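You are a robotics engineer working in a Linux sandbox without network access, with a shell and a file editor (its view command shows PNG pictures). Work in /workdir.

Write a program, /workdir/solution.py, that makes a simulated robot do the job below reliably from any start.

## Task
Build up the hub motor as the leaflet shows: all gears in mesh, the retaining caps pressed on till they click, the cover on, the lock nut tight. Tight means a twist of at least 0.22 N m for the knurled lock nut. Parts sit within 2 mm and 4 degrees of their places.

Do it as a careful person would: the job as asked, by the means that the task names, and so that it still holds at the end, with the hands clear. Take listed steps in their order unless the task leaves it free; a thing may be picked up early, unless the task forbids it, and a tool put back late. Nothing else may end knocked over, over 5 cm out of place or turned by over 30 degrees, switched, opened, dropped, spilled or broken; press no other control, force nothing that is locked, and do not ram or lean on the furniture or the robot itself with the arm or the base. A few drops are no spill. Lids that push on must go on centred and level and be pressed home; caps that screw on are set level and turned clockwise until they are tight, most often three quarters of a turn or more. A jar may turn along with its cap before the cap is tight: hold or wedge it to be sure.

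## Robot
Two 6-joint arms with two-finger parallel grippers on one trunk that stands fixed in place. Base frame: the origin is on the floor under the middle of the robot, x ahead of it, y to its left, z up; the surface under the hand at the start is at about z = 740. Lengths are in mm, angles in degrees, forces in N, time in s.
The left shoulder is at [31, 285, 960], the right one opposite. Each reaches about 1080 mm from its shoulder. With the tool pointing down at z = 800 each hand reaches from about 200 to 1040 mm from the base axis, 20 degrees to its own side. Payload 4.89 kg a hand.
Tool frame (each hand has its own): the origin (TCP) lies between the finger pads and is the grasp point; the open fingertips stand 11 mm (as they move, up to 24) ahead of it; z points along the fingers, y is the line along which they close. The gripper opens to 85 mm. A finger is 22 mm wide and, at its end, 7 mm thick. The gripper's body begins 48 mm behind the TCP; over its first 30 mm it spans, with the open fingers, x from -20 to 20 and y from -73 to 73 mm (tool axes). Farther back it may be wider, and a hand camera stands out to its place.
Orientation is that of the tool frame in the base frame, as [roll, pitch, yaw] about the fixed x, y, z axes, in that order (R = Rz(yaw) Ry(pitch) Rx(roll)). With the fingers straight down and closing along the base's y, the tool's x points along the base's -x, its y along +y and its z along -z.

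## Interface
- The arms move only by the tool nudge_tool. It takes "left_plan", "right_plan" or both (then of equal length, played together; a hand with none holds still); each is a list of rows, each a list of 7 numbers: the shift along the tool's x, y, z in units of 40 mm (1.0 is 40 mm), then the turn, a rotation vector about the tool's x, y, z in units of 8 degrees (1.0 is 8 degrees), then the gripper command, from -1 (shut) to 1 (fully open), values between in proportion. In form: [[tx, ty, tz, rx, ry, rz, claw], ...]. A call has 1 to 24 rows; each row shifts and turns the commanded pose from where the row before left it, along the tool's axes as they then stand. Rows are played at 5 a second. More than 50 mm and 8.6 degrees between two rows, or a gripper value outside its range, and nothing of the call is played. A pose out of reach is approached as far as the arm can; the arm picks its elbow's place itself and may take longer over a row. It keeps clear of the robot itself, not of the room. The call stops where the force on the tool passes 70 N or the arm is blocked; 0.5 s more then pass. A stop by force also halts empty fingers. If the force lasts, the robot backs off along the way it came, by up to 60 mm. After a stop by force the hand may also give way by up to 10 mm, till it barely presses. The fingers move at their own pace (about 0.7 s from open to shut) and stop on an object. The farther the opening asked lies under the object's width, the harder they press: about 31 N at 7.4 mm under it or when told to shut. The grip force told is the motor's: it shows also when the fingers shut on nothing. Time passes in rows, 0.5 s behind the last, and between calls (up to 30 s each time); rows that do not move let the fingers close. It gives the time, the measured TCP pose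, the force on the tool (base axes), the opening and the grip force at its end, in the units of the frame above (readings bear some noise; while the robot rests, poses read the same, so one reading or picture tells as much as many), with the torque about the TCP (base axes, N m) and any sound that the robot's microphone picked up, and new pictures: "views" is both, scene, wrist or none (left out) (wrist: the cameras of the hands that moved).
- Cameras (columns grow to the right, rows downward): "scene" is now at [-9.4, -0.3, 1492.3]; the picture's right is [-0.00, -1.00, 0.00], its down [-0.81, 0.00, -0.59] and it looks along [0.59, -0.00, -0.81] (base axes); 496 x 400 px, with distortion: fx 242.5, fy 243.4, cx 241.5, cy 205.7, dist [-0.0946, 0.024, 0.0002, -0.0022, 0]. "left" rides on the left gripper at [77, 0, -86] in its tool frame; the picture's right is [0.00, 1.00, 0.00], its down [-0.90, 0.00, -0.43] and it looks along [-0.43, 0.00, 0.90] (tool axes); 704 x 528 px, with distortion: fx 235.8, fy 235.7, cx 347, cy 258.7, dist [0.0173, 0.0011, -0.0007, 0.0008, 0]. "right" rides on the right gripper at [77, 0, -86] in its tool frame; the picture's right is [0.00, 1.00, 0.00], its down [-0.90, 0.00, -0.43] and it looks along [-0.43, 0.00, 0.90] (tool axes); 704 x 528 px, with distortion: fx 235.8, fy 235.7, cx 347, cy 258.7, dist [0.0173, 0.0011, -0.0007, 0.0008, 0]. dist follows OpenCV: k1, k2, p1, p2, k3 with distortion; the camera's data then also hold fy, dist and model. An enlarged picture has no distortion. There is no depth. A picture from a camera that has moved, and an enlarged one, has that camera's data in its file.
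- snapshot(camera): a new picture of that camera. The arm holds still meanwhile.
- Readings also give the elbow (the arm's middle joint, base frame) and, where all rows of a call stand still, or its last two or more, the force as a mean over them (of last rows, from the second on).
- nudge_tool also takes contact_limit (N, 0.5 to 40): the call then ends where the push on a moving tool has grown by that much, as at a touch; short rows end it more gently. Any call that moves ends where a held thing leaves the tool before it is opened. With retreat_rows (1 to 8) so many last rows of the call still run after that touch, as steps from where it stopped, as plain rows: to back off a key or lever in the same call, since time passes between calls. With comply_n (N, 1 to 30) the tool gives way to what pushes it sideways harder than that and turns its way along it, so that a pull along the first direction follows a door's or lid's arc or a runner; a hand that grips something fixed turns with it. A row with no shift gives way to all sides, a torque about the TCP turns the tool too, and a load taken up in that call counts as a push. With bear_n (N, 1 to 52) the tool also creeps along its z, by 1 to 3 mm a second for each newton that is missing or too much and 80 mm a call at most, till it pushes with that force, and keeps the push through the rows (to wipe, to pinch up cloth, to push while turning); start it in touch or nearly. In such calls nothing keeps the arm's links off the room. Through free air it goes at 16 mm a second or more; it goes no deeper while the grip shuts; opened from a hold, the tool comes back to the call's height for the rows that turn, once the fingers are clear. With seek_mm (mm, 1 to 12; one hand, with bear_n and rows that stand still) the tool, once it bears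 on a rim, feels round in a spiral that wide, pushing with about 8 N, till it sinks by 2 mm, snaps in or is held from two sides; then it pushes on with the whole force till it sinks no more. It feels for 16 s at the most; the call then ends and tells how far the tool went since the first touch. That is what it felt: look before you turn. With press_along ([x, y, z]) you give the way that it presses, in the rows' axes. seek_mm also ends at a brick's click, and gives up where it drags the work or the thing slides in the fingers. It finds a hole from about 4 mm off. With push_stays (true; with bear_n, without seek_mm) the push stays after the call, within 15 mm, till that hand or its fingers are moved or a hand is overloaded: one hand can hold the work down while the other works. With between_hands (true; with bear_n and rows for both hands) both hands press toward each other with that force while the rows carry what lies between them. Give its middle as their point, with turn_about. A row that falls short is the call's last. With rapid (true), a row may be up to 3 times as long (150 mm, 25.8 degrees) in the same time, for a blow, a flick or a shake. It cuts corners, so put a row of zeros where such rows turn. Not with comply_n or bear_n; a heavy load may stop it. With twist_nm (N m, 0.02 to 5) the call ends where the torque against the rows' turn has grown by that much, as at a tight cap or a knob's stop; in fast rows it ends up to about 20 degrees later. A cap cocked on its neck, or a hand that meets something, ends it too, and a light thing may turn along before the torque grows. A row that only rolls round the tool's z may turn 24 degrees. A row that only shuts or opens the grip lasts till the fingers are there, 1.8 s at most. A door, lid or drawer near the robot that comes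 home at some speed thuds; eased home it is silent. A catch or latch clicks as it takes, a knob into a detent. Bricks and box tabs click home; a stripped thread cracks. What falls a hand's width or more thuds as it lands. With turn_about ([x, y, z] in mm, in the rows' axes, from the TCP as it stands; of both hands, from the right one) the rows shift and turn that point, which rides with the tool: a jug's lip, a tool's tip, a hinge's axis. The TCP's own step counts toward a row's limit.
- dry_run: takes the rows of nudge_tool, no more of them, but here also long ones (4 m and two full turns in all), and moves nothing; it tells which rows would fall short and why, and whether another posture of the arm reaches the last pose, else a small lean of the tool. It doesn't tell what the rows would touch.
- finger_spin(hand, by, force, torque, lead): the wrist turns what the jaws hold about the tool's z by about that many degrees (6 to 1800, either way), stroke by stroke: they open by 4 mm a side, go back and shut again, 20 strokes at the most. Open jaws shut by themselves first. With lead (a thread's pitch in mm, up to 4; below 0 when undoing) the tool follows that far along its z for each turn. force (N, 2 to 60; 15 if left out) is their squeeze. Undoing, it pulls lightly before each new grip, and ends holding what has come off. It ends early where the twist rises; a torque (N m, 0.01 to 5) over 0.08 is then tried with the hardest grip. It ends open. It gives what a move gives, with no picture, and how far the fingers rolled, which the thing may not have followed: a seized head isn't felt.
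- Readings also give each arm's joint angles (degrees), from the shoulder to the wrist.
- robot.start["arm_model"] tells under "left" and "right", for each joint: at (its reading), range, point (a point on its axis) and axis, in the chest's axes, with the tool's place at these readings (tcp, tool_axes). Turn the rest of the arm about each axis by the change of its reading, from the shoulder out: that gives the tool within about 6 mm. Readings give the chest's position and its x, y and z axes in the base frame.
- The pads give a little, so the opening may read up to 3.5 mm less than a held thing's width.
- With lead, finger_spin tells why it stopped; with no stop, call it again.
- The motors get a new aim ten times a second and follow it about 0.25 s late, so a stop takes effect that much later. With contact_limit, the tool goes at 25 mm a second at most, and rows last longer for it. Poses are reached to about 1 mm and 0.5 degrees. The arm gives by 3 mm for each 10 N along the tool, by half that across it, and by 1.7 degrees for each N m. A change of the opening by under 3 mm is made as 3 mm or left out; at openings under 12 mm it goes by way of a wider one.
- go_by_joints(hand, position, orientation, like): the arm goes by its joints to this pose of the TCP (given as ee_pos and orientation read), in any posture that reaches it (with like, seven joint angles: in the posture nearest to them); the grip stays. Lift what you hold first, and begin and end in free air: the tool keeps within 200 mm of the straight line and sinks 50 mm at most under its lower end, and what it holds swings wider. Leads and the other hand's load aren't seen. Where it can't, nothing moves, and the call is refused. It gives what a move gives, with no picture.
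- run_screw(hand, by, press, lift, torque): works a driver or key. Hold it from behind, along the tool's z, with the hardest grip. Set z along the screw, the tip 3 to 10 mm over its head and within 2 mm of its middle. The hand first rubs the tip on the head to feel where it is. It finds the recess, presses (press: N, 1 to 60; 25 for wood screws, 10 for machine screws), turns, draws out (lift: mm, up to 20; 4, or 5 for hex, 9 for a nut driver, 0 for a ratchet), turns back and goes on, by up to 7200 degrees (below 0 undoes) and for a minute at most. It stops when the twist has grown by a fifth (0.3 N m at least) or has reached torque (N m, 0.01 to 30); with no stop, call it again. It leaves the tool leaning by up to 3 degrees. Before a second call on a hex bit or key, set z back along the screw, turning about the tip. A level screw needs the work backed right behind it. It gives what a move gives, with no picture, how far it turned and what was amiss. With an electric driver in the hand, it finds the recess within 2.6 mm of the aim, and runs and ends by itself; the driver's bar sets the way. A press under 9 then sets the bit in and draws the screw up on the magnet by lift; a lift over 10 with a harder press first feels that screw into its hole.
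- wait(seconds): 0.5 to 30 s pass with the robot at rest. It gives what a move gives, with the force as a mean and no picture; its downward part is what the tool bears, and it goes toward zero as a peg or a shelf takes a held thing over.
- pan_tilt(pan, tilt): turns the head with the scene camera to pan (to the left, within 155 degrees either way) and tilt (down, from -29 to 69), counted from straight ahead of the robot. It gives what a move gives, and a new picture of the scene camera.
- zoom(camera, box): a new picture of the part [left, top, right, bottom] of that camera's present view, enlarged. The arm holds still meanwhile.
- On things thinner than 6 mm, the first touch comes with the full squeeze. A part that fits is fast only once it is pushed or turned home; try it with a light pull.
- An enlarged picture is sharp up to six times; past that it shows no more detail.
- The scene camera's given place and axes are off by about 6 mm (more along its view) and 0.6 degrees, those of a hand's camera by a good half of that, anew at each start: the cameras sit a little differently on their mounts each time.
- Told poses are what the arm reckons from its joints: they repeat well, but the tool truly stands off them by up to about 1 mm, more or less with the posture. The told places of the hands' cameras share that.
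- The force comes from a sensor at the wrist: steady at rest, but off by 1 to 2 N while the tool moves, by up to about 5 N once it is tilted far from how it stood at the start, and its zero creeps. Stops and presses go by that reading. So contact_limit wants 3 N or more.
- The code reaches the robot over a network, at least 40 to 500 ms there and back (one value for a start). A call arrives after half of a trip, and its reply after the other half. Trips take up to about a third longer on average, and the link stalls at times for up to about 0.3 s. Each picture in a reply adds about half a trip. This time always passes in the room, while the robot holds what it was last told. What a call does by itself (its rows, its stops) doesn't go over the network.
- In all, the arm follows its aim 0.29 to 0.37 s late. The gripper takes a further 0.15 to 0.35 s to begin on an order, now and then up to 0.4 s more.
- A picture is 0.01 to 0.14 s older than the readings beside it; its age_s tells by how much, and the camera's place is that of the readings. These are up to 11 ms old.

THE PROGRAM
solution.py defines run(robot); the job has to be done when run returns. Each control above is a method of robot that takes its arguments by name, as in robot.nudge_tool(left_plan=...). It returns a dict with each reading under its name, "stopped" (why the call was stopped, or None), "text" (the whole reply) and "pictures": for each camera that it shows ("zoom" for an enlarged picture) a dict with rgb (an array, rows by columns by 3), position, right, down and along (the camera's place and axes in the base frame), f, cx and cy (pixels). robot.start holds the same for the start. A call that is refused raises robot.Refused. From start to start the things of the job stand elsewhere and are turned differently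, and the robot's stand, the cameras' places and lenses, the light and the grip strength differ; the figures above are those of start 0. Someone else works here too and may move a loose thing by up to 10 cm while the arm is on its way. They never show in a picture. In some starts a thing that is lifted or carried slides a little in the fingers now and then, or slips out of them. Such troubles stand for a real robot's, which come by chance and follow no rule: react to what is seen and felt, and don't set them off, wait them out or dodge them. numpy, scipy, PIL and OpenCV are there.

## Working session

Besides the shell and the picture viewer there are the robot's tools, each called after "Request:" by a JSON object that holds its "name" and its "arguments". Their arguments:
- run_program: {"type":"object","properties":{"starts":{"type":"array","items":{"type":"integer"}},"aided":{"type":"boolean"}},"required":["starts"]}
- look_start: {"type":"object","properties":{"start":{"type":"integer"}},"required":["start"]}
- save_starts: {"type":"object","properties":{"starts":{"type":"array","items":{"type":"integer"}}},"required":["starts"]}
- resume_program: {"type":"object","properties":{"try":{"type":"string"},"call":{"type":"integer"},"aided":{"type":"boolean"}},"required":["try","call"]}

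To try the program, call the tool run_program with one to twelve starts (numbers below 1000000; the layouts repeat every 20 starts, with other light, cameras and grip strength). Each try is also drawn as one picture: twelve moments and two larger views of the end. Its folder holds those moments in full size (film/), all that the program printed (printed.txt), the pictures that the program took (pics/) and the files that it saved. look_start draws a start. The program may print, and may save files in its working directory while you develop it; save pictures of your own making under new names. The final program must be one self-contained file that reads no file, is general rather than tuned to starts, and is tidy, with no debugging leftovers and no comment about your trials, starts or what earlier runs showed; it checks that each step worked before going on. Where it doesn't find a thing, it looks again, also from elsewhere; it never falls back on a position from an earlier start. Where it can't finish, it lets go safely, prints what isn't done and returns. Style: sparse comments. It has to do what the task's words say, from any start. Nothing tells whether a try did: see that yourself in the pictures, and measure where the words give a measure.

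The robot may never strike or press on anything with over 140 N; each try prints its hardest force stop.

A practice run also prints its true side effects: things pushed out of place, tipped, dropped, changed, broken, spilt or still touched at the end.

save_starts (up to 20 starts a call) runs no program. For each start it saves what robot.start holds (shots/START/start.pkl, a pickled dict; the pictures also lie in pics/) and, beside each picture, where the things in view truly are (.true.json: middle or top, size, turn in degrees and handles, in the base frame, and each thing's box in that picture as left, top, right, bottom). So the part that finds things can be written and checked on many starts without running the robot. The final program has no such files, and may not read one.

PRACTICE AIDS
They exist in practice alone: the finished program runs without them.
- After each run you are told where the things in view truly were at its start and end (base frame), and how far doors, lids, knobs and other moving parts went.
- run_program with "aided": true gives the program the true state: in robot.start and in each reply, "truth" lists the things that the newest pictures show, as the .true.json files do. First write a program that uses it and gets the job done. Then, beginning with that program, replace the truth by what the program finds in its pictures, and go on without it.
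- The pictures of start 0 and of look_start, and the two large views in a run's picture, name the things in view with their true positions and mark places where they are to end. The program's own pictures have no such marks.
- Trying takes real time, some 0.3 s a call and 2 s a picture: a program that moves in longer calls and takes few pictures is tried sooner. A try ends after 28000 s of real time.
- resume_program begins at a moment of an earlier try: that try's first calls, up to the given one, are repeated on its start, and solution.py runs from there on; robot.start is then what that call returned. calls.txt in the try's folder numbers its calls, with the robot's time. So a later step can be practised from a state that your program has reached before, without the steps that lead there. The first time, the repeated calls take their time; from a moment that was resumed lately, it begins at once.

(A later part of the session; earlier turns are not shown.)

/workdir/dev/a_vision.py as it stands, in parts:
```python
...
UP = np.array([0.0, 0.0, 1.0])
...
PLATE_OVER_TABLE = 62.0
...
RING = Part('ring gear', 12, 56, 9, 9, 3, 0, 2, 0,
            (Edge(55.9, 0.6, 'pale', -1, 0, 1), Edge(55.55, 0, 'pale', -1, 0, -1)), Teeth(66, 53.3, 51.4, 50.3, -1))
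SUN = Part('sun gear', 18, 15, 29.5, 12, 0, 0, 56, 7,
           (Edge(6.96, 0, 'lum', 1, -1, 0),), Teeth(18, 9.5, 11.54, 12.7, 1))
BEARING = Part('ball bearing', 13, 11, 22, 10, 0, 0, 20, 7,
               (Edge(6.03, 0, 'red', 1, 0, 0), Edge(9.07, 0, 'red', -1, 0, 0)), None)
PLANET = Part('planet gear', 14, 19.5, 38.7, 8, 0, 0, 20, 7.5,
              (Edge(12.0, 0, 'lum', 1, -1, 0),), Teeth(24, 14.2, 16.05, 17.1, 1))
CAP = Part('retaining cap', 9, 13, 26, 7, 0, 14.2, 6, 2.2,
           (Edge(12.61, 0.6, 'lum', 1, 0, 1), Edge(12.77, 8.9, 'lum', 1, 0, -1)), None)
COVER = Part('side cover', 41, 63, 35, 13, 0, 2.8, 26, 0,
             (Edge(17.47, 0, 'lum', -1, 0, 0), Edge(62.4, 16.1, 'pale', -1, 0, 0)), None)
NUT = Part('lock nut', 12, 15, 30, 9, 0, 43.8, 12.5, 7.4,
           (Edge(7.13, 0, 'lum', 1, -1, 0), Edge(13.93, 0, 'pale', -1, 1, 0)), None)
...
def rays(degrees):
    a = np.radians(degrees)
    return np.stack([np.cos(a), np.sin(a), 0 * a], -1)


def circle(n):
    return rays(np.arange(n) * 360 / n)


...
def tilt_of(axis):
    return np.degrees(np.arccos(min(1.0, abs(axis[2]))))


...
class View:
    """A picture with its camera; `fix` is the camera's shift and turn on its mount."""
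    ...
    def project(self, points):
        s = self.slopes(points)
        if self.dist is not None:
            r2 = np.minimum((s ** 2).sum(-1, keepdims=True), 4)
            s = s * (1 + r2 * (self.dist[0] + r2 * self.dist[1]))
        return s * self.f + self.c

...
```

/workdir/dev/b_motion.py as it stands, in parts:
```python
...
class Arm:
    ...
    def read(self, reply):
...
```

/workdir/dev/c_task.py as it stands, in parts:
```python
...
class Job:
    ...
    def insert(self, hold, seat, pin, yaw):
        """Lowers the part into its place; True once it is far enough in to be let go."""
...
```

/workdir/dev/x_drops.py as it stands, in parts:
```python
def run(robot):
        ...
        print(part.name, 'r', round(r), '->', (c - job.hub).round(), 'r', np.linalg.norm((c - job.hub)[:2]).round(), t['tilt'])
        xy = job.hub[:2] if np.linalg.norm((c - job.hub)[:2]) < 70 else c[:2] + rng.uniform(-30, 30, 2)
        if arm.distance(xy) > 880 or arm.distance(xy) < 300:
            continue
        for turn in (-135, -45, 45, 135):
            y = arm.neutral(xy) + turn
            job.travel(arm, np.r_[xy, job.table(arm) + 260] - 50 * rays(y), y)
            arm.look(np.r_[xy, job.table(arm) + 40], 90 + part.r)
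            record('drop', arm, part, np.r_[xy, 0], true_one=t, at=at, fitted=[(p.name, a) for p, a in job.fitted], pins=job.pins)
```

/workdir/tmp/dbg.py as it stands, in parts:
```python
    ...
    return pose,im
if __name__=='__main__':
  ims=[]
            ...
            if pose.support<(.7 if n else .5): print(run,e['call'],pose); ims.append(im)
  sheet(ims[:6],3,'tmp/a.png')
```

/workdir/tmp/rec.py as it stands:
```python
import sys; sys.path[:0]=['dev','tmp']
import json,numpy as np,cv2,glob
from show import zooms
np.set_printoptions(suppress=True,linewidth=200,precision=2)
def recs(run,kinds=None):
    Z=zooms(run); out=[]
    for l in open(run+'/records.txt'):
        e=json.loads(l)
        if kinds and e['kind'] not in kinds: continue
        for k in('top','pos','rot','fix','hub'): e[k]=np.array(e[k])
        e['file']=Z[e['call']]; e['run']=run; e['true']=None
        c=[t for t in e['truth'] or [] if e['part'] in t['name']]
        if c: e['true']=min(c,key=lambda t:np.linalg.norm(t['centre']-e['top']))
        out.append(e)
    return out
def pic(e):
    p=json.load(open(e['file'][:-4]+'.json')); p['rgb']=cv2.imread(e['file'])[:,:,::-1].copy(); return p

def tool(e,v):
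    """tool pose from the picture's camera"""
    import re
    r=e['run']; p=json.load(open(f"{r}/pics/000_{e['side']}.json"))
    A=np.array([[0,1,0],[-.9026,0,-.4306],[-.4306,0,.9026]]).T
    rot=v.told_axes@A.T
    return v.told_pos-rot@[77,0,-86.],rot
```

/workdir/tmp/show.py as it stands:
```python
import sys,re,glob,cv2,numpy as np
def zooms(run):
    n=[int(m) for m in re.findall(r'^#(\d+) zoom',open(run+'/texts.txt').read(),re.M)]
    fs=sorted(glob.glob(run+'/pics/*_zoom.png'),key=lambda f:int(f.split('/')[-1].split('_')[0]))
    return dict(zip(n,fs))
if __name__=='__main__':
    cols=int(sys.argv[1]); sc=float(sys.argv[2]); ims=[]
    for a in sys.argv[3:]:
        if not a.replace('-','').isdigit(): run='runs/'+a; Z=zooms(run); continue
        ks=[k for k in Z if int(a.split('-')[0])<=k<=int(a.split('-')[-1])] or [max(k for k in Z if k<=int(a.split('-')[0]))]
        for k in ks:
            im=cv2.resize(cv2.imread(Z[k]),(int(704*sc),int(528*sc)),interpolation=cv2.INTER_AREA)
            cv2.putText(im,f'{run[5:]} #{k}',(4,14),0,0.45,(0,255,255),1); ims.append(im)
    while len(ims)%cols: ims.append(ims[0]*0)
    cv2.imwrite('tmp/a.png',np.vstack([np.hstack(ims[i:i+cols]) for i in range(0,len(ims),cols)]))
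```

```bash
cd /workdir; grep -l 'feel -inf' runs/01[26]_*/log.txt; f=$(grep -l 'feel -inf' runs/01[26]_*/log.txt | head -1); grep -B12 -A6 -m1 'feel -inf' $f | cut -c1-200; echo; for f in runs/01[0256]_*/log.txt; do awk -v f=$f '/ grasp /{t0=substr($2,2); c0=substr($1,2)} /LOST|SLID/{print f, $3,$4,$5, "dt", substr($2,2)-t0, "dcalls", substr($1,2)-c0, $6,$7,$8}' $f; done | sed 's/runs.//; s/.log.txt//'
```

```text
runs/016_start47/log.txt
runs/016_start59/log.txt
#122 t230 over [0.55 0.47 61.18] [0.00 0.20 -0.40]
#124 t240 down [0.45 0.47 7.98] [0.10 0.10 -0.30] True
#131 t253 feel -0.10 [-2.80 -0.50 12.50]
#135 t260 inspect sun gear [0.08 -0.24 0.00] 0.49 ring -0.02 sun 0.11
#139 t270 survey right [804.44 -111.49 927.98] [('pla', [756.0, -228.0], 0.92), ('bal', [722.0, -100.0], 0.63)]
#144 t278 hover ball bearing 0.10 [-0.85 1.06 0.00] 0.93
#148 t284 grasp ball bearing 21.60 [0.41 0.93 13.45] sup 0.88 bias [-0.52 0.03 0.70]
#148 t284 carry 27 0.00
#153 t289 hold ball bearing 21.60 [-0.01 -0.01 -0.00] sup 0.98 
#157 t295 hold ball bearing 21.60 [-0.01 0.00 -0.00] sup 1.02 
#159 t298 over [0.14 -0.28 25.36] [-0.60 0.00 -0.50]
#160 t302 down [-0.66 0.40 7.46] [-1.00 0.00 -0.60] True
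#166 t312 feel -inf [-0.50 0.20 3.90]
#172 t322 feel -0.22 [-4.20 0.00 19.30]
#176 t330 inspect ball bearing [-0.17 -0.32 0.00] 0.79 ring 0.19 sun -0.39
#180 t338 survey left [450.54 61.58 928.65] [('bal', [452.0, 62.0], 0.5)]
#185 t347 hover ball bearing -59.90 [0.73 0.01 0.00] 0.96
#189 t353 grasp ball bearing 21.90 [0.07 -0.03 13.24] sup 0.84 bias [-0.91 -0.02 1.19]
#189 t353 carry 27 0.00

010_start26 LOST ball bearing dt 6 dcalls 3 [61.80 -107.29 -21.66]
010_start26 LOST ball bearing dt 8 dcalls 5 [94.56 -79.90 32.40]
010_start26 LOST ball bearing dt 3 dcalls 2 [-51.11 -162.70 -7.20]
010_start9 SLID ring gear dt 15 dcalls 9 [-1.19 0.20 5.47]
010_start9 SLID ball bearing dt 14 dcalls 10 [-0.03 -0.01 1.86]
012_start23 SLID ball bearing dt 12 dcalls 7 [0.28 0.02 2.20]
012_start23 SLID planet gear dt 9 dcalls 6 [0.01 0.00 -1.91]
012_start23 SLID side cover dt 17 dcalls 9 [-0.03 0.00 2.62]
012_start31 SLID sun gear dt 9 dcalls 5 [-0.09 -0.05 3.93]
012_start31 LOST ball bearing dt 5 dcalls 2 [57.51 -109.58 -6.35]
012_start33 SLID planet gear dt 51 dcalls 25 [1.04 -0.02 -0.33]
012_start34 LOST ring gear dt 2 dcalls 1 [-178.29 119.82 -23.76]
012_start34 LOST ball bearing dt 1 dcalls 1 [84.79 -334.27 -7.04]
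012_start34 LOST ball bearing dt 4 dcalls 2 [-10.18 -185.16 -7.88]
012_start34 LOST planet gear dt 3 dcalls 2 [-74.51 -108.23 -21.11]
012_start34 SLID retaining cap dt 8 dcalls 6 [-0.22 0.00 -2.33]
012_start34 LOST side cover dt 2 dcalls 2 [100.55 184.94 5.67]
012_start35 SLID retaining cap dt 9 dcalls 5 [-0.00 -0.00 1.93]
012_start35 SLID side cover dt 16 dcalls 9 [0.03 -0.01 5.22]
015_start42 SLID retaining cap dt 8 dcalls 6 [0.43 -0.76 0.37]
015_start45 SLID ring gear dt 13 dcalls 9 [0.95 -0.15 5.18]
015_start49 LOST ball bearing dt 8 dcalls 4 [34.33 118.89 -6.49]
015_start50 SLID ring gear dt 17 dcalls 9 [0.03 0.14 4.08]
015_start50 LOST planet gear dt 13 dcalls 8 [32.01 0.34 38.64]
015_start50 LOST retaining cap dt 2 dcalls 1 [41.18 -282.23 -26.49]
016_start41 LOST ball bearing dt 2 dcalls 1 [60.25 -239.21 -6.60]
016_start41 SLID planet gear dt 15 dcalls 12 [0.01 -0.01 -3.10]
016_start53 SLID ball bearing dt 10 dcalls 8 [-0.45 -0.01 4.60]
016_start56 SLID side cover dt 6 dcalls 5 [0.04 -0.09 3.57]
016_start60 LOST ball bearing dt 7 dcalls 4 [113.64 46.44 40.89]
016_start60 LOST ball bearing dt 2 dcalls 1 [-172.48 -156.25 -21.39]
016_start60 LOST planet gear dt 6 dcalls 4 [129.30 -26.66 41.74]
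016_start60 LOST planet gear dt 6 dcalls 3 [22.10 -129.19 -21.78]
016_start60 SLID retaining cap dt 16 dcalls 11 [0.35 0.01 0.41]
```

```bash
cd /workdir; cat > tmp/drops.py <<'E'
import sys,glob
sys.path.insert(0,'tmp')
from rec import *
def cases(pat='runs/015_*'):
    out=[]
    for d in sorted(glob.glob(pat)):
        es=[e for e in recs(d,('drop',)) if 'true_one' in e]
        for i in range(0,len(es)-3,4): out.append(es[i:i+4])
    return out
if __name__=='__main__':
    C=cases(); tiles=[]
    for i,c in enumerate(C):
        e=c[0]; t=e['true_one']; d=np.array(t['centre'])-e['hub']
        print(i,e['run'][-2:],e['part'],len(e['fitted']),d.round(),round(np.hypot(*d[:2])),t['tilt'])
        im=cv2.imread(c[1]['file']); im=cv2.resize(im,(256,192)); cv2.putText(im,str(i),(4,20),0,0.7,(0,255,255),2); tiles.append(im)
    print(C[0][0]['true_one'])
    while len(tiles)%7: tiles.append(tiles[0]*0)
    cv2.imwrite('tmp/a.png',np.vstack([np.hstack(tiles[i:i+7]) for i in range(0,len(tiles),7)]))
E
python3 tmp/drops.py
```

```text
0 40 sun gear 0 [-39.  99. -48.] 106 90
1 40 ball bearing 0 [52.  1.  8.] 52 13
2 40 ball bearing 0 [ 27.  84. -57.] 88 0
3 40 ball bearing 0 [-12. -90. -56.] 91 0
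4 42 planet gear 6 [-181.   81.  -43.] 198 90
5 42 planet gear 6 [-62. -97. -55.] 115 180
6 42 retaining cap 6 [43. -9. 21.] 44 22
7 42 retaining cap 6 [-42.  89. -58.] 98 0
8 42 retaining cap 6 [-22. -37.  22.] 43 28
9 43 ring gear 0 [ 71. 199. -50.] 212 173
10 43 sun gear 0 [ 17. 143. -47.] 144 90
11 43 ball bearing 0 [ 22. -15.   6.] 26 180
12 43 ball bearing 0 [-34.  30.  11.] 46 90
13 44 ball bearing 2 [132.  49. -44.] 140 63
14 44 ball bearing 2 [-35.   8.  12.] 36 126
15 44 ball bearing 2 [ -3. -50.  18.] 50 0
16 44 planet gear 2 [ 193. -115.  -55.] 224 0
17 45 planet gear 6 [-17.  95. -55.] 96 180
18 45 planet gear 6 [ -64. -223.  -55.] 232 180
19 45 retaining cap 6 [-7. 47. 17.] 47 3
20 46 ball bearing 2 [ 27. -27.  11.] 38 90
21 46 ball bearing 2 [-23.  12.  11.] 26 90
22 46 ball bearing 2 [-128.  -67.  -56.] 144 180
23 46 planet gear 2 [-138.  142.  -55.] 198 0
24 49 planet gear 6 [-62. 212. -55.] 221 180
25 49 planet gear 6 [ -55. -761.  -43.] 763 90
26 49 retaining cap 6 [202.  67. -58.] 213 180
27 49 retaining cap 6 [-118.  232.  -58.] 260 180
28 49 retaining cap 6 [-10. -50.  16.] 51 0
29 50 side cover 11 [23. 35. 21.] 42 40
30 51 retaining cap 8 [118. -19. -58.] 119 0
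31 51 retaining cap 8 [-79. 128. -58.] 150 0
32 51 retaining cap 8 [ -57. -117.  -58.] 130 180
33 51 side cover 8 [45. 58. -4.] 73 47
34 51 lock nut 8 [-53. 103. -48.] 116 90
{'name': 'sun gear', 'centre': [518.0, 100.0, 755.0], 'size': [30.0, 29.0, 18.0], 'yaw': 21.0, 'tilt': 90, 'foot_top_z': [734.0, 776.0]}
```

View /workdir/tmp/a.png

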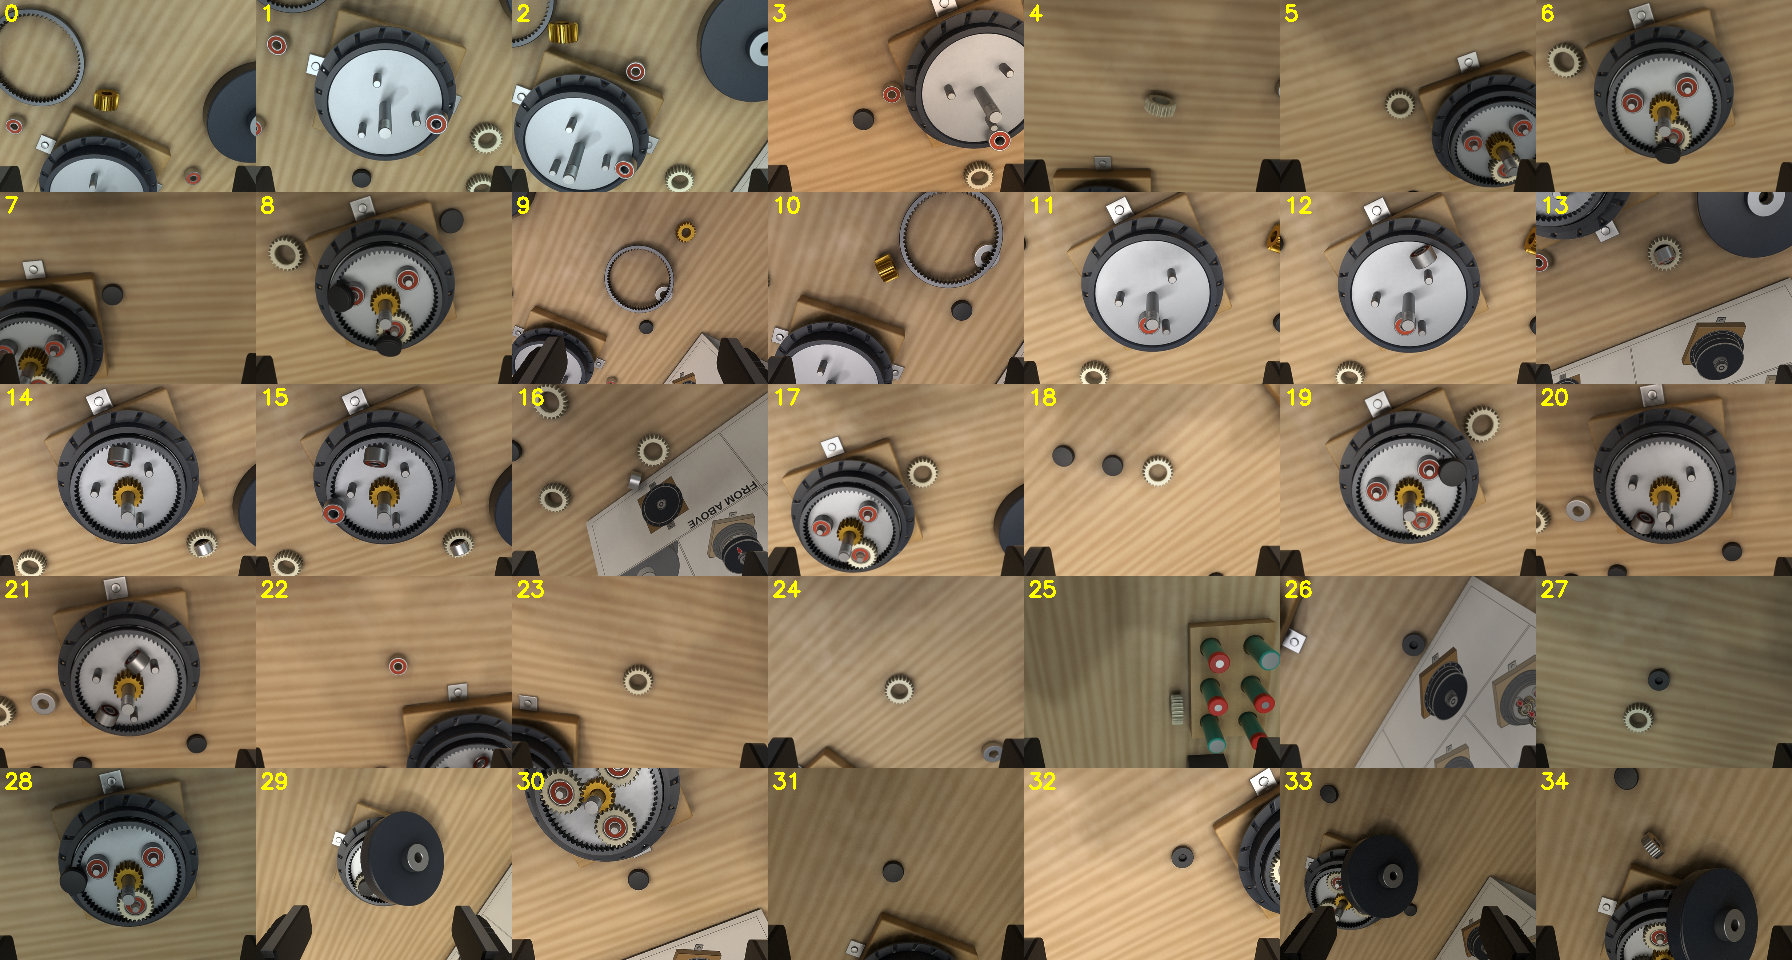

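```bash
cd /workdir; nproc; cat > dev/a2_stray.py <<'E'


# Per part: its rims and the circles on its faces, each as (radius, depth under the top, the way the face looks).
OUTLINES = {
    RING: ([(56, 0, 1), (56, 12, -1)], [(51.5, 0, 1), (51.5, 12, -1)]),
    SUN: ([(13.8, 0, 1), (13.8, 18, -1)], [(7, 0, 1), (7, 18, -1)]),
    BEARING: ([(11, 0, 1), (11, 13, -1)], [(r, d, way) for r in (4, 6, 9) for d, way in ((0, 1), (13, -1))]),
    PLANET: ([(18.3, 0, 1), (18.3, 14, -1)], [(12, 0, 1), (12, 14, -1)]),
    CAP: ([(12.8, 0, 1), (12.8, 9, -1)], []),
    COVER: ([(62.5, 16, 1), (62.5, 41, -1)], [(17.5, 0, 1), (7, 0, 1)]),
    NUT: ([(14.6, 0, 1), (14.6, 12, -1)], [(7.1, 0, 1), (7.1, 12, -1)]),
}


def unit(v):
    return v / np.maximum(np.linalg.norm(v, axis=-1, keepdims=True), 1e-9)


def edge_field(view, centre, blur):
    """Per pixel, the direction of edges as a vector of twice their angle."""
    mm = view.f[0] / np.linalg.norm(centre - view.pos)
    log = cv2.GaussianBlur(np.log(view.image + 10), (0, 0), mm * max(0.3, blur / 3))
    gy, gx = np.gradient(log * mm * max(0.3, blur / 3) / SAT, axis=(0, 1))
    field = np.stack([(gx * gx - gy * gy).mean(2), (2 * gx * gy).mean(2)], -1)
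    field /= 1 + np.linalg.norm(field, axis=-1, keepdims=True)
    return cv2.GaussianBlur(field.astype('f4'), (0, 0), blur * mm)

SAT = 0.03


def outline_match(view, field, part, tops, axes, n):
    """How well the outline of the part in each of these poses lies on edges."""
    rims, circles = OUTLINES[part]
    tops, axes = ((tops - view.pos) @ view.axes).astype('f4'), (axes @ view.axes).astype('f4')
    side = unit(np.cross(axes, tops))
    near = np.cross(axes, side)
    facing = -(axes * unit(tops)).sum(1)
    c, s = rays((np.arange(n) + 0.5) * 360 / n).T[:2, None, :, None].astype('f4')
    out, along = c * near[:, None] + s * side[:, None], c * side[:, None] - s * near[:, None]
    points, tangents, weights = [], [], []
    for k, (r, depth, way) in enumerate(rims + circles):
        points.append((tops - depth * axes)[:, None] + r * out)
        tangents.append(along)
        shown = np.clip(way * facing * 5, 0, 1)[:, None] + 0 * c[..., 0]
        weights.append(np.maximum(shown, c[..., 0] > 0) if k < 2 else shown * INNER)
    (r, first, _), (_, last, _) = rims
    for depth in np.linspace(first, last, 5)[1:-1]:
        points.append((tops - depth * axes)[:, None] + r * np.stack([side, -side], 1))
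        tangents.append(axes[:, None].repeat(2, 1))
        weights.append(np.sqrt(1 - facing ** 2 + 1e-6)[:, None].repeat(2, 1) * (last - first) / 3 * n / 6.3 / r)
    p, t, w = (np.concatenate(a, 1) for a in (points, tangents, weights))
    slopes = p[..., :2] / p[..., 2:]
    tx, ty = np.moveaxis(t[..., :2] - slopes * t[..., 2:], -1, 0)
    found = cv2.remap(field, (slopes * view.f + view.c).astype('f4'), None, cv2.INTER_LINEAR)
    length = np.sqrt(tx * tx + ty * ty) + 1e-6
    agree = -(found[..., 0] * (tx * tx - ty * ty) + found[..., 1] * 2 * tx * ty) / length
    return (agree * w).sum(1), (length * w).sum(1)

INNER = 0.7


def search(views, part, centre, reach, allowed=None):
    """The pose, at any tilt, whose outline best matches the views."""
    rng = np.random.default_rng(0)
    size = 1 + part.r / 16
    middles = centre + rng.uniform(-1, 1, (240000, 3)) * reach
    axes = unit(rng.normal(size=middles.shape) + [0, 0, 0])
    axes[:, 2] = abs(axes[:, 2])
    for blur, spread, keep, n in ((1, 1.5, 4000, 12), (1, 1, 2000, 12), (0.6, 0.7, 1000, 16), (0.4, 0.4, 500, 24), (0.25, 0.25, 200, 24), (0.25, 0.12, 200, 24), (0.25, 0.1, 200, 24)):
        if allowed:
            ok = allowed(middles, axes)
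            middles, axes = middles[ok], axes[ok]
        tops = middles + axes * part.height / 2
        fields = [edge_field(view, centre, blur * size) for view in views]
        scores = np.concatenate([np.divide(*sum(np.array(outline_match(v, f, part, tops[i:i + 4000], axes[i:i + 4000], n))
                                                for v, f in zip(views, fields))) for i in range(0, len(tops), 4000)])
        order = np.argsort(-scores)
        best = middles[order], axes[order], scores[order]
        order = order[:keep].repeat(10)
        noise = rng.normal(size=(2, len(order), 3)) * spread * size * (np.arange(len(order)) % 10 > 0)[:, None]
        middles, axes = middles[order] + noise[0], unit(axes[order] + noise[1] / part.r)
    return best
E
cat > tmp/t_search.py <<'E'
import sys,time
sys.path.insert(0,'tmp')
from drops import *
import os
exec(open('dev/a_vision.py').read()); exec(open('dev/a2_stray.py').read())
for kv in sys.argv[2:]: exec(kv)
PARTS={p.name:p for p in OUTLINES}
def one(i):
    cv2.setNumThreads(1)
    c=C[i]; e=c[0]; part=PARTS[e['part']]; t=e['true_one']; hub=e['hub']
    views=[View(pic(x),x['fix']) for x in c]
    table=hub[2]-62
    onhub=np.linalg.norm((e['top']-hub)[:2])<3
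    centre=np.r_[e['top'][:2],hub[2]+20 if onhub else table+20+part.r/2]; reach=np.array([70,70,22 if onhub else 18+part.r/2])
    seats=[hub+(part.seat+part.height/2)*UP+(0 if a is None else 31.5*rays(a)) for n,a in e['fitted'] if n==part.name]
    def allowed(m,a):
        low=m[:,2]-part.r*np.sqrt(1-a[:,2]**2+1e-9)*0.9-part.height/2*abs(a[:,2])
        ok=low>np.where(np.linalg.norm((m-hub)[:,:2],axis=1)<60,hub[2]-3-40*(part.r>50),table-3)
        for s in seats: ok&=np.linalg.norm(m-s,axis=1)>10
        return ok
    t0=time.time(); m,a,s=search(views,part,centre,reach,allowed)
    truths=[x for y in c for x in y['truth'] if part.name in x['name']]
    tt=min(truths,key=lambda x:np.linalg.norm(x['centre']-m[0]))
    err=m[0]-tt['centre']
    tiles=[]
    for v in views:
        im=np.clip(v.image[...,::-1]*1.2,0,255).astype('u1').copy()
        R=Rotation.align_vectors([a[0]],[UP])[0].as_matrix()
        for r,d,w in OUTLINES[part][0]:
            for q in v.project(m[0]+a[0]*(part.height/2-d)+r*circle(24)@R.T): cv2.circle(im,tuple(int(z) for z in q),1,(0,255,0),-1)
        u=v.project(np.array(t['centre'],float)); h=int(v.f[0]/np.linalg.norm(v.pos-t['centre'])*(part.r+22))
        tiles.append(cv2.resize(cv2.getRectSubPix(im,(2*h,2*h),tuple(map(float,u))),(200,200)))
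    cv2.imwrite(f'tmp/s_{i}.png',np.hstack(tiles))
    return f"{i:2d} {part.name:14s} {'HUB' if onhub else '   '} err {err.round(1)} tilt {tilt_of(a[0]):.0f}/{tt['tilt']} s {s[0]:.2f} {'same' if np.linalg.norm(np.subtract(tt['centre'],t['centre']))<3 else 'other'} {time.time()-t0:.0f}s {'' if np.linalg.norm(err)<3 or part is COVER else 'BAD'}"
C=cases()
from multiprocessing import Pool
ids=range(len(C)) if sys.argv[1]=='all' else eval(sys.argv[1])
with Pool(os.cpu_count()) as p: print('\n'.join(p.map(one,ids)))
E
export OMP_NUM_THREADS=1 OPENBLAS_NUM_THREADS=1; time python3 tmp/t_search.py all
```

```text
2
 0 sun gear           err [ 0.   0.3 -0.4] tilt 87/90 s 0.49 same 6s 
 1 ball bearing   HUB err [ 0.4  1.1 -0.7] tilt 10/13 s 0.72 same 11s 
 2 ball bearing       err [0.9 0.5 0.3] tilt 4/0 s 0.68 same 9s 
 3 ball bearing       err [ 0.2  0.5 -0.7] tilt 3/0 s 0.69 same 9s 
 4 planet gear        err [ 1.2  1.2 -1.5] tilt 89/90 s 0.33 same 6s 
 5 planet gear        err [-0.2 79.4 41. ] tilt 86/180 s 0.35 same 6s BAD
 6 retaining cap  HUB err [ 0.6 -0.4 -1.8] tilt 22/22 s 0.57 same 5s 
 7 retaining cap      err [ 0.7 -0.6 -1.7] tilt 3/0 s 0.77 same 4s 
 8 retaining cap  HUB err [ 0.6 -0.5 -1.3] tilt 24/22 s 0.58 other 4s 
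 9 ring gear          err [-0.3  0.8 -0.8] tilt 7/173 s 0.48 same 5s 
10 sun gear           err [ 0.3  0.2 -1.7] tilt 89/90 s 0.53 same 6s 
11 ball bearing   HUB err [-0.2  0.5  0. ] tilt 2/180 s 0.64 same 12s 
12 ball bearing   HUB err [0.1 0.5 0.1] tilt 2/180 s 0.64 other 10s 
13 ball bearing       err [-2.   0.2  0. ] tilt 64/63 s 0.63 same 11s 
14 ball bearing   HUB err [-2.4 -0.1  0.6] tilt 55/126 s 0.63 same 10s 
15 ball bearing   HUB err [-2.2  0.4  0.4] tilt 2/0 s 0.74 same 11s 
16 planet gear        err [ 46.1 -26.5  22.5] tilt 83/0 s 0.35 same 6s BAD
17 planet gear        err [-41.5 -68.5  40.9] tilt 89/180 s 0.30 same 5s BAD
18 planet gear        err [-0.6  2.3  3.2] tilt 19/180 s 0.25 same 6s BAD
19 retaining cap  HUB err [ 1.1 -0.3 -1.4] tilt 8/3 s 0.58 same 4s 
20 ball bearing   HUB err [ 0.5 -0.3 -0. ] tilt 89/90 s 0.62 same 10s 
21 ball bearing   HUB err [ 0.8 -0.2 -0.4] tilt 90/90 s 0.63 other 10s 
22 ball bearing       err [ 0.  -0.6 -1. ] tilt 1/180 s 0.77 same 11s 
23 planet gear        err [-2.7 -0.3  2.9] tilt 16/0 s 0.28 same 6s BAD
24 planet gear        err [-2.1  1.9  2.2] tilt 14/180 s 0.30 same 6s BAD
25 planet gear        err [-2.2 -0.8  0. ] tilt 86/90 s 0.43 other 6s 
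26 retaining cap      err [-0.1  0.   0.3] tilt 2/180 s 0.75 same 4s 
27 retaining cap      err [ 0.4 -1.4  1.2] tilt 2/180 s 0.81 same 4s 
28 retaining cap  HUB err [-0.9 -1.6 -0.6] tilt 8/0 s 0.58 same 4s 
29 side cover     HUB err [ 0.5 -0.5  0.3] tilt 40/40 s 0.52 same 6s 
30 retaining cap      err [ 1.1  0.6 -1.3] tilt 5/0 s 0.77 same 4s 
31 retaining cap      err [-0.2  0.8  0.2] tilt 6/0 s 0.82 same 5s 
32 retaining cap      err [0.7 0.2 0. ] tilt 1/180 s 0.80 same 5s 
33 side cover         err [ 0.1 -0.3  0.4] tilt 46/47 s 0.50 same 5s 
34 lock nut           err [ -0.9 -63.3  15. ] tilt 84/90 s 0.33 same 6s BAD<string>:50: RuntimeWarning: invalid value encountered in sqrt
<string>:50: RuntimeWarning: invalid value encountered in sqrt

real	2m3.760s
user	3m52.386s
sys	0m3.706s
```

```bash
cd /workdir; python3 - <<'E'
p='dev/a2_stray.py'; s=open(p).read()
s=s.replace("def edge_field(view, centre, blur):","def edge_field(view, centre, blur, grain):")
s=s.replace("""    log = cv2.GaussianBlur(np.log(view.image + 10), (0, 0), mm * max(0.3, blur / 3))
    gy, gx = np.gradient(log * mm * max(0.3, blur / 3) / SAT, axis=(0, 1))""","""    grain = mm * max(grain, blur / 3)
    gy, gx = np.gradient(cv2.GaussianBlur(np.log(view.image + 10), (0, 0), grain) * grain / SAT, axis=(0, 1))""")
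s=s.replace("edge_field(view, centre, blur * size)","edge_field(view, centre, blur * size, GRAIN.get(part, 0.3))")
s=s.replace("SAT = 0.03","SAT = 0.03\nGRAIN = {SUN: 1.3, PLANET: 1.5, NUT: 1.0, RING: 1.2}")
s=s.replace("np.sqrt(1 - facing ** 2 + 1e-6)","np.sqrt(abs(1 - facing ** 2))")
open(p,'w').write(s)
E
export OMP_NUM_THREADS=1 OPENBLAS_NUM_THREADS=1; python3 tmp/t_search.py '[0,4,5,9,10,16,17,18,23,24,25,34]'; python3 - <<'E'
import cv2,numpy as np
ims=[cv2.imread(f'/workdir/tmp/s_{i}.png') for i in (0,4,5,10,16,17,18,23,25,34)]
cv2.imwrite('/workdir/tmp/a.png',np.vstack([np.hstack(ims[i:i+2]) for i in range(0,10,2)]))
E
```

```text
 0 sun gear           err [-0.4  0.2 -0.7] tilt 89/90 s 0.75 same 8s 
 4 planet gear        err [ 2.1  0.3 -0.5] tilt 88/90 s 0.63 same 7s 
 5 planet gear        err [ 0.9 -0.7 -1.8] tilt 3/180 s 0.81 same 7s 
 9 ring gear          err [-0.2  0.4 -0.9] tilt 5/173 s 0.82 same 5s 
10 sun gear           err [ 0.5  0.  -2. ] tilt 90/90 s 0.70 same 7s 
16 planet gear        err [ 0.1 -1.   0.8] tilt 15/0 s 0.83 same 8s 
17 planet gear        err [ 1.1 -0.6 -2. ] tilt 1/180 s 0.73 same 5s 
18 planet gear        err [ 1.2 -0.1 -2. ] tilt 2/180 s 0.82 same 7s 
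23 planet gear        err [ 0.3  0.3 -0.8] tilt 1/0 s 0.81 same 7s 
24 planet gear        err [-1.3  1.3  1.5] tilt 14/180 s 0.81 same 7s 
25 planet gear        err [-0.  -1.5  0.8] tilt 85/90 s 0.71 other 8s 
34 lock nut           err [ -1.2 -61.1  20.1] tilt 88/90 s 0.50 same 7s BAD
```

View /workdir/tmp/a.png

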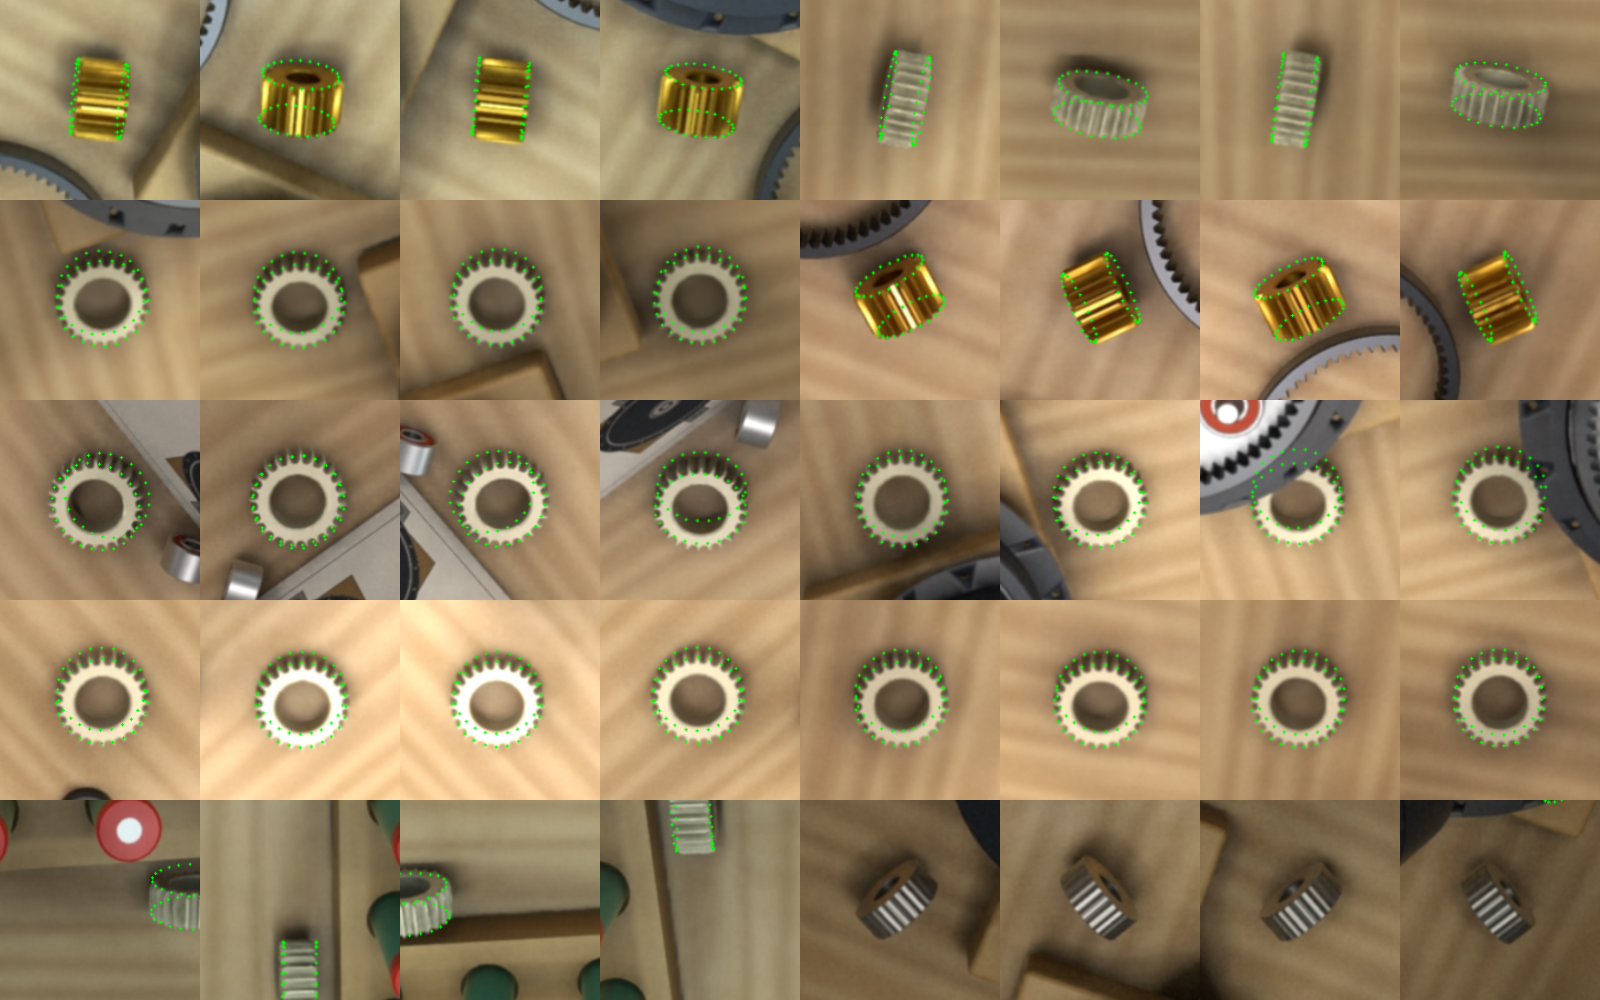

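```bash
cd /workdir; cat > dev/a2_stray.py <<'E'


# Per part: the grain that is blurred away, its side (radius, depths of both rims under the top), and the
# circles on its faces (radius, depth, the way that face looks).
OUTLINES = {
    RING: (1.2, (56, 0, 12), [(51.5, 0, 1), (51.5, 12, -1)]),
    SUN: (1.3, (13.8, 0, 18), [(7, 0, 1), (7, 18, -1)]),
    BEARING: (0.3, (11, 0, 13), [(6, 0, 1), (9, 0, 1), (6, 13, -1), (9, 13, -1)]),
    PLANET: (1.5, (18, 0, 14), [(12, 0, 1), (12, 14, -1)]),
    CAP: (0.3, (12.8, 0, 9), []),
    COVER: (0.3, (62.5, 16, 41), [(17.5, 0, 1), (7, 0, 1)]),
    NUT: (1.0, (14.6, 0, 12), [(7.1, 0, 1), (7.1, 12, -1)]),
}


def unit(v):
    return v / np.maximum(np.linalg.norm(v, axis=-1, keepdims=True), 1e-9)


def half_height(part, axes):
    """How far a part with its axis this way reaches under its middle."""
    return part.r * np.linalg.norm(axes[..., :2], axis=-1) + part.height / 2 * abs(axes[..., 2])


def edge_field(view, centre, blur, grain):
    """Per pixel, the way across the edge there, as a vector of twice its angle."""
    mm = view.f[0] / np.linalg.norm(centre - view.pos)
    grain = mm * max(grain, blur / 3)
    gy, gx = np.gradient(cv2.GaussianBlur(np.log(view.image + 10), (0, 0), grain) * grain / SAT, axis=(0, 1))
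    field = np.stack([(gx * gx - gy * gy).mean(2), (2 * gx * gy).mean(2)], -1)
    field /= 1 + np.linalg.norm(field, axis=-1, keepdims=True)
    return cv2.GaussianBlur(field.astype('f4'), (0, 0), blur * mm)

SAT = 0.03


def outline_match(view, field, part, middles, axes, n):
    """For each pose, how much of the part's outline lies along edges, and how much of it shows."""
    _, (radius, first, last), circles = OUTLINES[part]
    tops, axes = ((v @ view.axes).astype('f4') for v in (middles + axes * part.height / 2 - view.pos, axes))
    side = unit(np.cross(axes, tops))
    near = np.cross(axes, side)
    facing = -(axes * unit(tops)).sum(1, keepdims=True)
    c, s = rays((np.arange(n) + 0.5) * 360 / n).T[:2, None, :, None].astype('f4')
    out, along = c * near[:, None] + s * side[:, None], c * side[:, None] - s * near[:, None]
    pieces = [((tops - depth * axes)[:, None] + r * out, along,
               np.maximum(np.clip(5 * way * facing, 0, 1), (r == radius) & (c[..., 0] > 0)))
              for r, depth, way in [(radius, first, 1), (radius, last, -1)] + circles]
    pieces += [((tops - depth * axes + way * radius * side)[:, None], axes[:, None],
                np.sqrt(abs(1 - facing ** 2)) * (last - first) * n / 19 / radius)
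               for depth in np.linspace(first, last, 5)[1:-1].tolist() for way in (1, -1)]
    points, tangents, weights = (np.concatenate(column, 1) for column in zip(*pieces))
    slopes = points[..., :2] / points[..., 2:]
    tx, ty = np.moveaxis(tangents[..., :2] - slopes * tangents[..., 2:], -1, 0)
    found = cv2.remap(field, (slopes * view.f + view.c).astype('f4'), None, cv2.INTER_LINEAR)
    length = np.hypot(tx, ty) + 1e-6
    agree = (found[..., 0] * (ty * ty - tx * tx) - found[..., 1] * 2 * tx * ty) / length
    return np.array([(agree * weights).sum(1), (length * weights).sum(1)])


def find_pose(views, part, xy, hub, taken):
    """The middle and axis of a part that lies near `xy` in any way, but not at a `taken` place, and their score."""
    rng = np.random.default_rng(0)
    table, size, count = hub[2] - PLATE_OVER_TABLE, 1 + part.r / 16, 600000
    axes = unit(rng.normal(size=(count, 3)))
    axes[:, 2] = abs(axes[:, 2])
    middles = np.c_[xy + rng.uniform(-70, 70, (count, 2)), table + half_height(part, axes) + rng.uniform(-3, 95, count)]
    for blur, keep, n in ((1, 4000, 12), (1, 2000, 12), (0.6, 1000, 16), (0.4, 400, 24)) + ((0.25, 150, 24),) * 4:
        off, lift = np.linalg.norm((middles - hub)[:, :2], axis=1), middles[:, 2] - half_height(part, axes) - table
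        possible = (lift > -4) & np.where(off < 66, middles[:, 2] > hub[2], (off > 70) & (lift < 45))
        for place in taken:
            possible &= np.linalg.norm(middles - place, axis=1) > 8
        middles, axes = middles[possible], axes[possible]
        fields = [edge_field(view, np.r_[xy, table + 30], blur * size, OUTLINES[part][0]) for view in views]
        scores = np.concatenate([
            np.divide(*sum(outline_match(view, field, part, middles[i:i + 4000], axes[i:i + 4000], n)
                           for view, field in zip(views, fields))) for i in range(0, len(axes), 4000)])
        best = np.argsort(-scores)[:keep].repeat(10)
        noise = rng.normal(size=(2, len(best), 3)) * blur * size * rng.uniform(0, 1.6, (len(best), 1))
        noise[:, ::10] = 0
        middles, axes = middles[best] + noise[0], unit(axes[best] + noise[1] / part.r)
    return middles[0], axes[0], scores.max()
E
cat > tmp/t_search.py <<'E'
import sys,time
sys.path.insert(0,'tmp')
from drops import *
import os
exec(open('dev/a_vision.py').read()); exec(open('dev/a2_stray.py').read())
PAT='runs/015_*'
for kv in sys.argv[2:]: exec(kv)
PARTS={p.name:p for p in OUTLINES}
def one(job):
    cv2.setNumThreads(1)
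    i,other=job if isinstance(job,tuple) else (job,None)
    c=C[i]; e=c[0]; part=other or PARTS[e['part']]; t=e['true_one']; hub=e['hub']
    views=[View(pic(x),x['fix']) for x in c]
    onhub=np.linalg.norm((e['top']-hub)[:2])<3
    seats=[hub+(PARTS[n].seat+PARTS[n].height/2)*UP+(0 if a is None else 31.5*rays(a)) for n,a in e['fitted'] if n==part.name]
    t0=time.time(); m,a,s=find_pose(views,part,e['top'][:2],hub,seats)
    truths=[x for y in c for x in y['truth'] if other or part.name in x['name']]
    tt=min(truths,key=lambda x:np.linalg.norm(x['centre']-m))
    err=m-tt['centre']
    if other: return f"{i:2d} FALSE {part.name:14s} s {s:.2f} at {(m-hub).round()} tilt {tilt_of(a):.0f} near {tt['name']} {np.linalg.norm(err):.0f}"
    return f"{i:2d} {part.name[:8]:8s} {'HUB' if onhub else '   '} err {np.linalg.norm(err):.1f} tilt {tilt_of(a):.0f}/{tt['tilt']} s {s:.2f} {'' if np.linalg.norm(np.subtract(tt['centre'],t['centre']))<3 else 'other'} {time.time()-t0:.0f}s {'' if np.linalg.norm(err)<3.5 else 'BAD'}"
C=cases(PAT)
from multiprocessing import Pool
ids=range(len(C)) if sys.argv[1]=='all' else eval(sys.argv[1])
with Pool(os.cpu_count()) as p: out=p.map(one,ids)
for i in range(0,len(out),2): print(' | '.join(f'{o:60s}' for o in out[i:i+2]))
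E
export OMP_NUM_THREADS=1 OPENBLAS_NUM_THREADS=1; python3 tmp/t_search.py all; python3 tmp/t_search.py '[(1,RING),(11,RING),(1,SUN),(11,SUN),(6,BEARING),(19,BEARING),(28,BEARING),(14,PLANET),(20,PLANET),(6,PLANET),(19,PLANET),(14,CAP),(20,CAP),(21,CAP),(6,COVER),(19,COVER),(29,NUT),(33,NUT),(2,CAP),(5,CAP),(17,BEARING),(22,PLANET),(30,BEARING),(32,NUT)]'
```

```text
 0 sun gear     err 1.1 tilt 89/90 s 0.73  6s                |  1 ball bea HUB err 1.1 tilt 12/13 s 0.75  7s               
 2 ball bea     err 1.0 tilt 9/13 s 0.76 other 7s            |  3 ball bea     err 0.9 tilt 1/0 s 0.69  7s                 
 4 planet g     err 2.0 tilt 89/90 s 0.64  6s                |  5 planet g     err 0.8 tilt 11/180 s 0.86  6s              
 6 retainin HUB err 1.5 tilt 22/22 s 0.57  4s                |  7 retainin     err 2.0 tilt 5/0 s 0.78  4s                 
 8 retainin HUB err 1.4 tilt 23/22 s 0.58 other 4s           |  9 ring gea     err 1.2 tilt 6/173 s 0.81  6s               
10 sun gear     err 2.8 tilt 89/90 s 0.71  6s                | 11 ball bea HUB err 0.8 tilt 3/180 s 0.68  7s               
12 ball bea HUB err 0.3 tilt 2/180 s 0.69 other 7s           | 13 ball bea     err 1.8 tilt 64/63 s 0.65  8s               
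14 ball bea HUB err 2.5 tilt 54/126 s 0.65  7s               | 15 ball bea HUB err 2.1 tilt 1/0 s 0.76  7s                 
16 planet g     err 2.7 tilt 11/0 s 0.86  6s                 | 17 planet g     err 2.4 tilt 2/180 s 0.78  6s               
18 planet g     err 3.3 tilt 1/180 s 0.86  6s                | 19 retainin HUB err 1.9 tilt 9/3 s 0.58  4s                 
20 ball bea HUB err 0.7 tilt 90/90 s 0.66  8s                | 21 ball bea HUB err 1.0 tilt 90/90 s 0.66 other 9s          
22 ball bea     err 1.0 tilt 2/180 s 0.77  9s                | 23 planet g     err 2.6 tilt 1/0 s 0.85  8s                 
24 planet g     err 1.7 tilt 13/180 s 0.86  8s               | 25 planet g     err 2.0 tilt 87/90 s 0.71 other 8s          
26 retainin     err 0.4 tilt 3/180 s 0.76  5s                | 27 retainin     err 1.7 tilt 3/180 s 0.82  5s               
28 retainin HUB err 1.7 tilt 5/0 s 0.58  5s                  | 29 side cov HUB err 0.7 tilt 40/40 s 0.54  10s              
30 retainin     err 1.7 tilt 7/0 s 0.77  5s                  | 31 retainin     err 0.6 tilt 6/0 s 0.83  5s                 
32 retainin     err 0.8 tilt 1/180 s 0.80  5s                | 33 side cov     err 0.5 tilt 46/47 s 0.52  8s               
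34 lock nut     err 104.1 tilt 31/90 s 0.51  7s BAD         
 1 FALSE ring gear      s 0.62 at [-0.  0.  4.] tilt 4 near ball bearing 53 | 11 FALSE ring gear      s 0.67 at [0. 0. 2.] tilt 1 near ball bearing 26
 1 FALSE sun gear       s 0.54 at [55.  2.  1.] tilt 26 near ball bearing 7 | 11 FALSE sun gear       s 0.54 at [ 19. -15.   2.] tilt 24 near ball bearing 5
 6 FALSE ball bearing   s 0.37 at [-41. -27.   3.] tilt 85 near ball bearing 25 | 19 FALSE ball bearing   s 0.45 at [35. -0. 14.] tilt 33 near planet gear 9
28 FALSE ball bearing   s 0.45 at [29. -0. 14.] tilt 15 near planet gear 8 | 14 FALSE planet gear    s 0.53 at [-0. -2. 10.] tilt 5 near sun gear 3
20 FALSE planet gear    s 0.51 at [0. 0. 0.] tilt 12 near ring gear 5 |  6 FALSE planet gear    s 0.48 at [-17.  30.   1.] tilt 31 near ball bearing 7
19 FALSE planet gear    s 0.64 at [36.  1. 14.] tilt 24 near planet gear 9 | 14 FALSE retaining cap  s 0.39 at [-42.   8.  10.] tilt 28 near ball bearing 7
20 FALSE retaining cap  s 0.34 at [ 32. -30.   4.] tilt 16 near ball bearing 9 | 21 FALSE retaining cap  s 0.34 at [ 32. -30.   5.] tilt 15 near ball bearing 8
 6 FALSE side cover     s 0.26 at [-11.  18.   0.] tilt 33 near ball bearing 13 | 19 FALSE side cover     s 0.27 at [20.  1.  0.] tilt 30 near ball bearing 11
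29 FALSE lock nut       s 0.56 at [29. 44. 31.] tilt 30 near side cover 14 | 33 FALSE lock nut       s 0.43 at [48. 61. -1.] tilt 65 near side cover 5
 2 FALSE retaining cap  s 0.44 at [52.  1.  3.] tilt 34 near ball bearing 5 |  5 FALSE retaining cap  s 0.52 at [-60. -97. -57.] tilt 20 near planet gear 2
17 FALSE ball bearing   s 0.46 at [35. -1. 14.] tilt 31 near planet gear 8 | 22 FALSE planet gear    s 0.43 at [-62. -41. -18.] tilt 68 near ball bearing 72
30 FALSE ball bearing   s 0.45 at [28.  1. 14.] tilt 30 near planet gear 7 | 32 FALSE lock nut       s 0.68 at [ -56. -117.  -60.] tilt 2 near retaining cap 2
```

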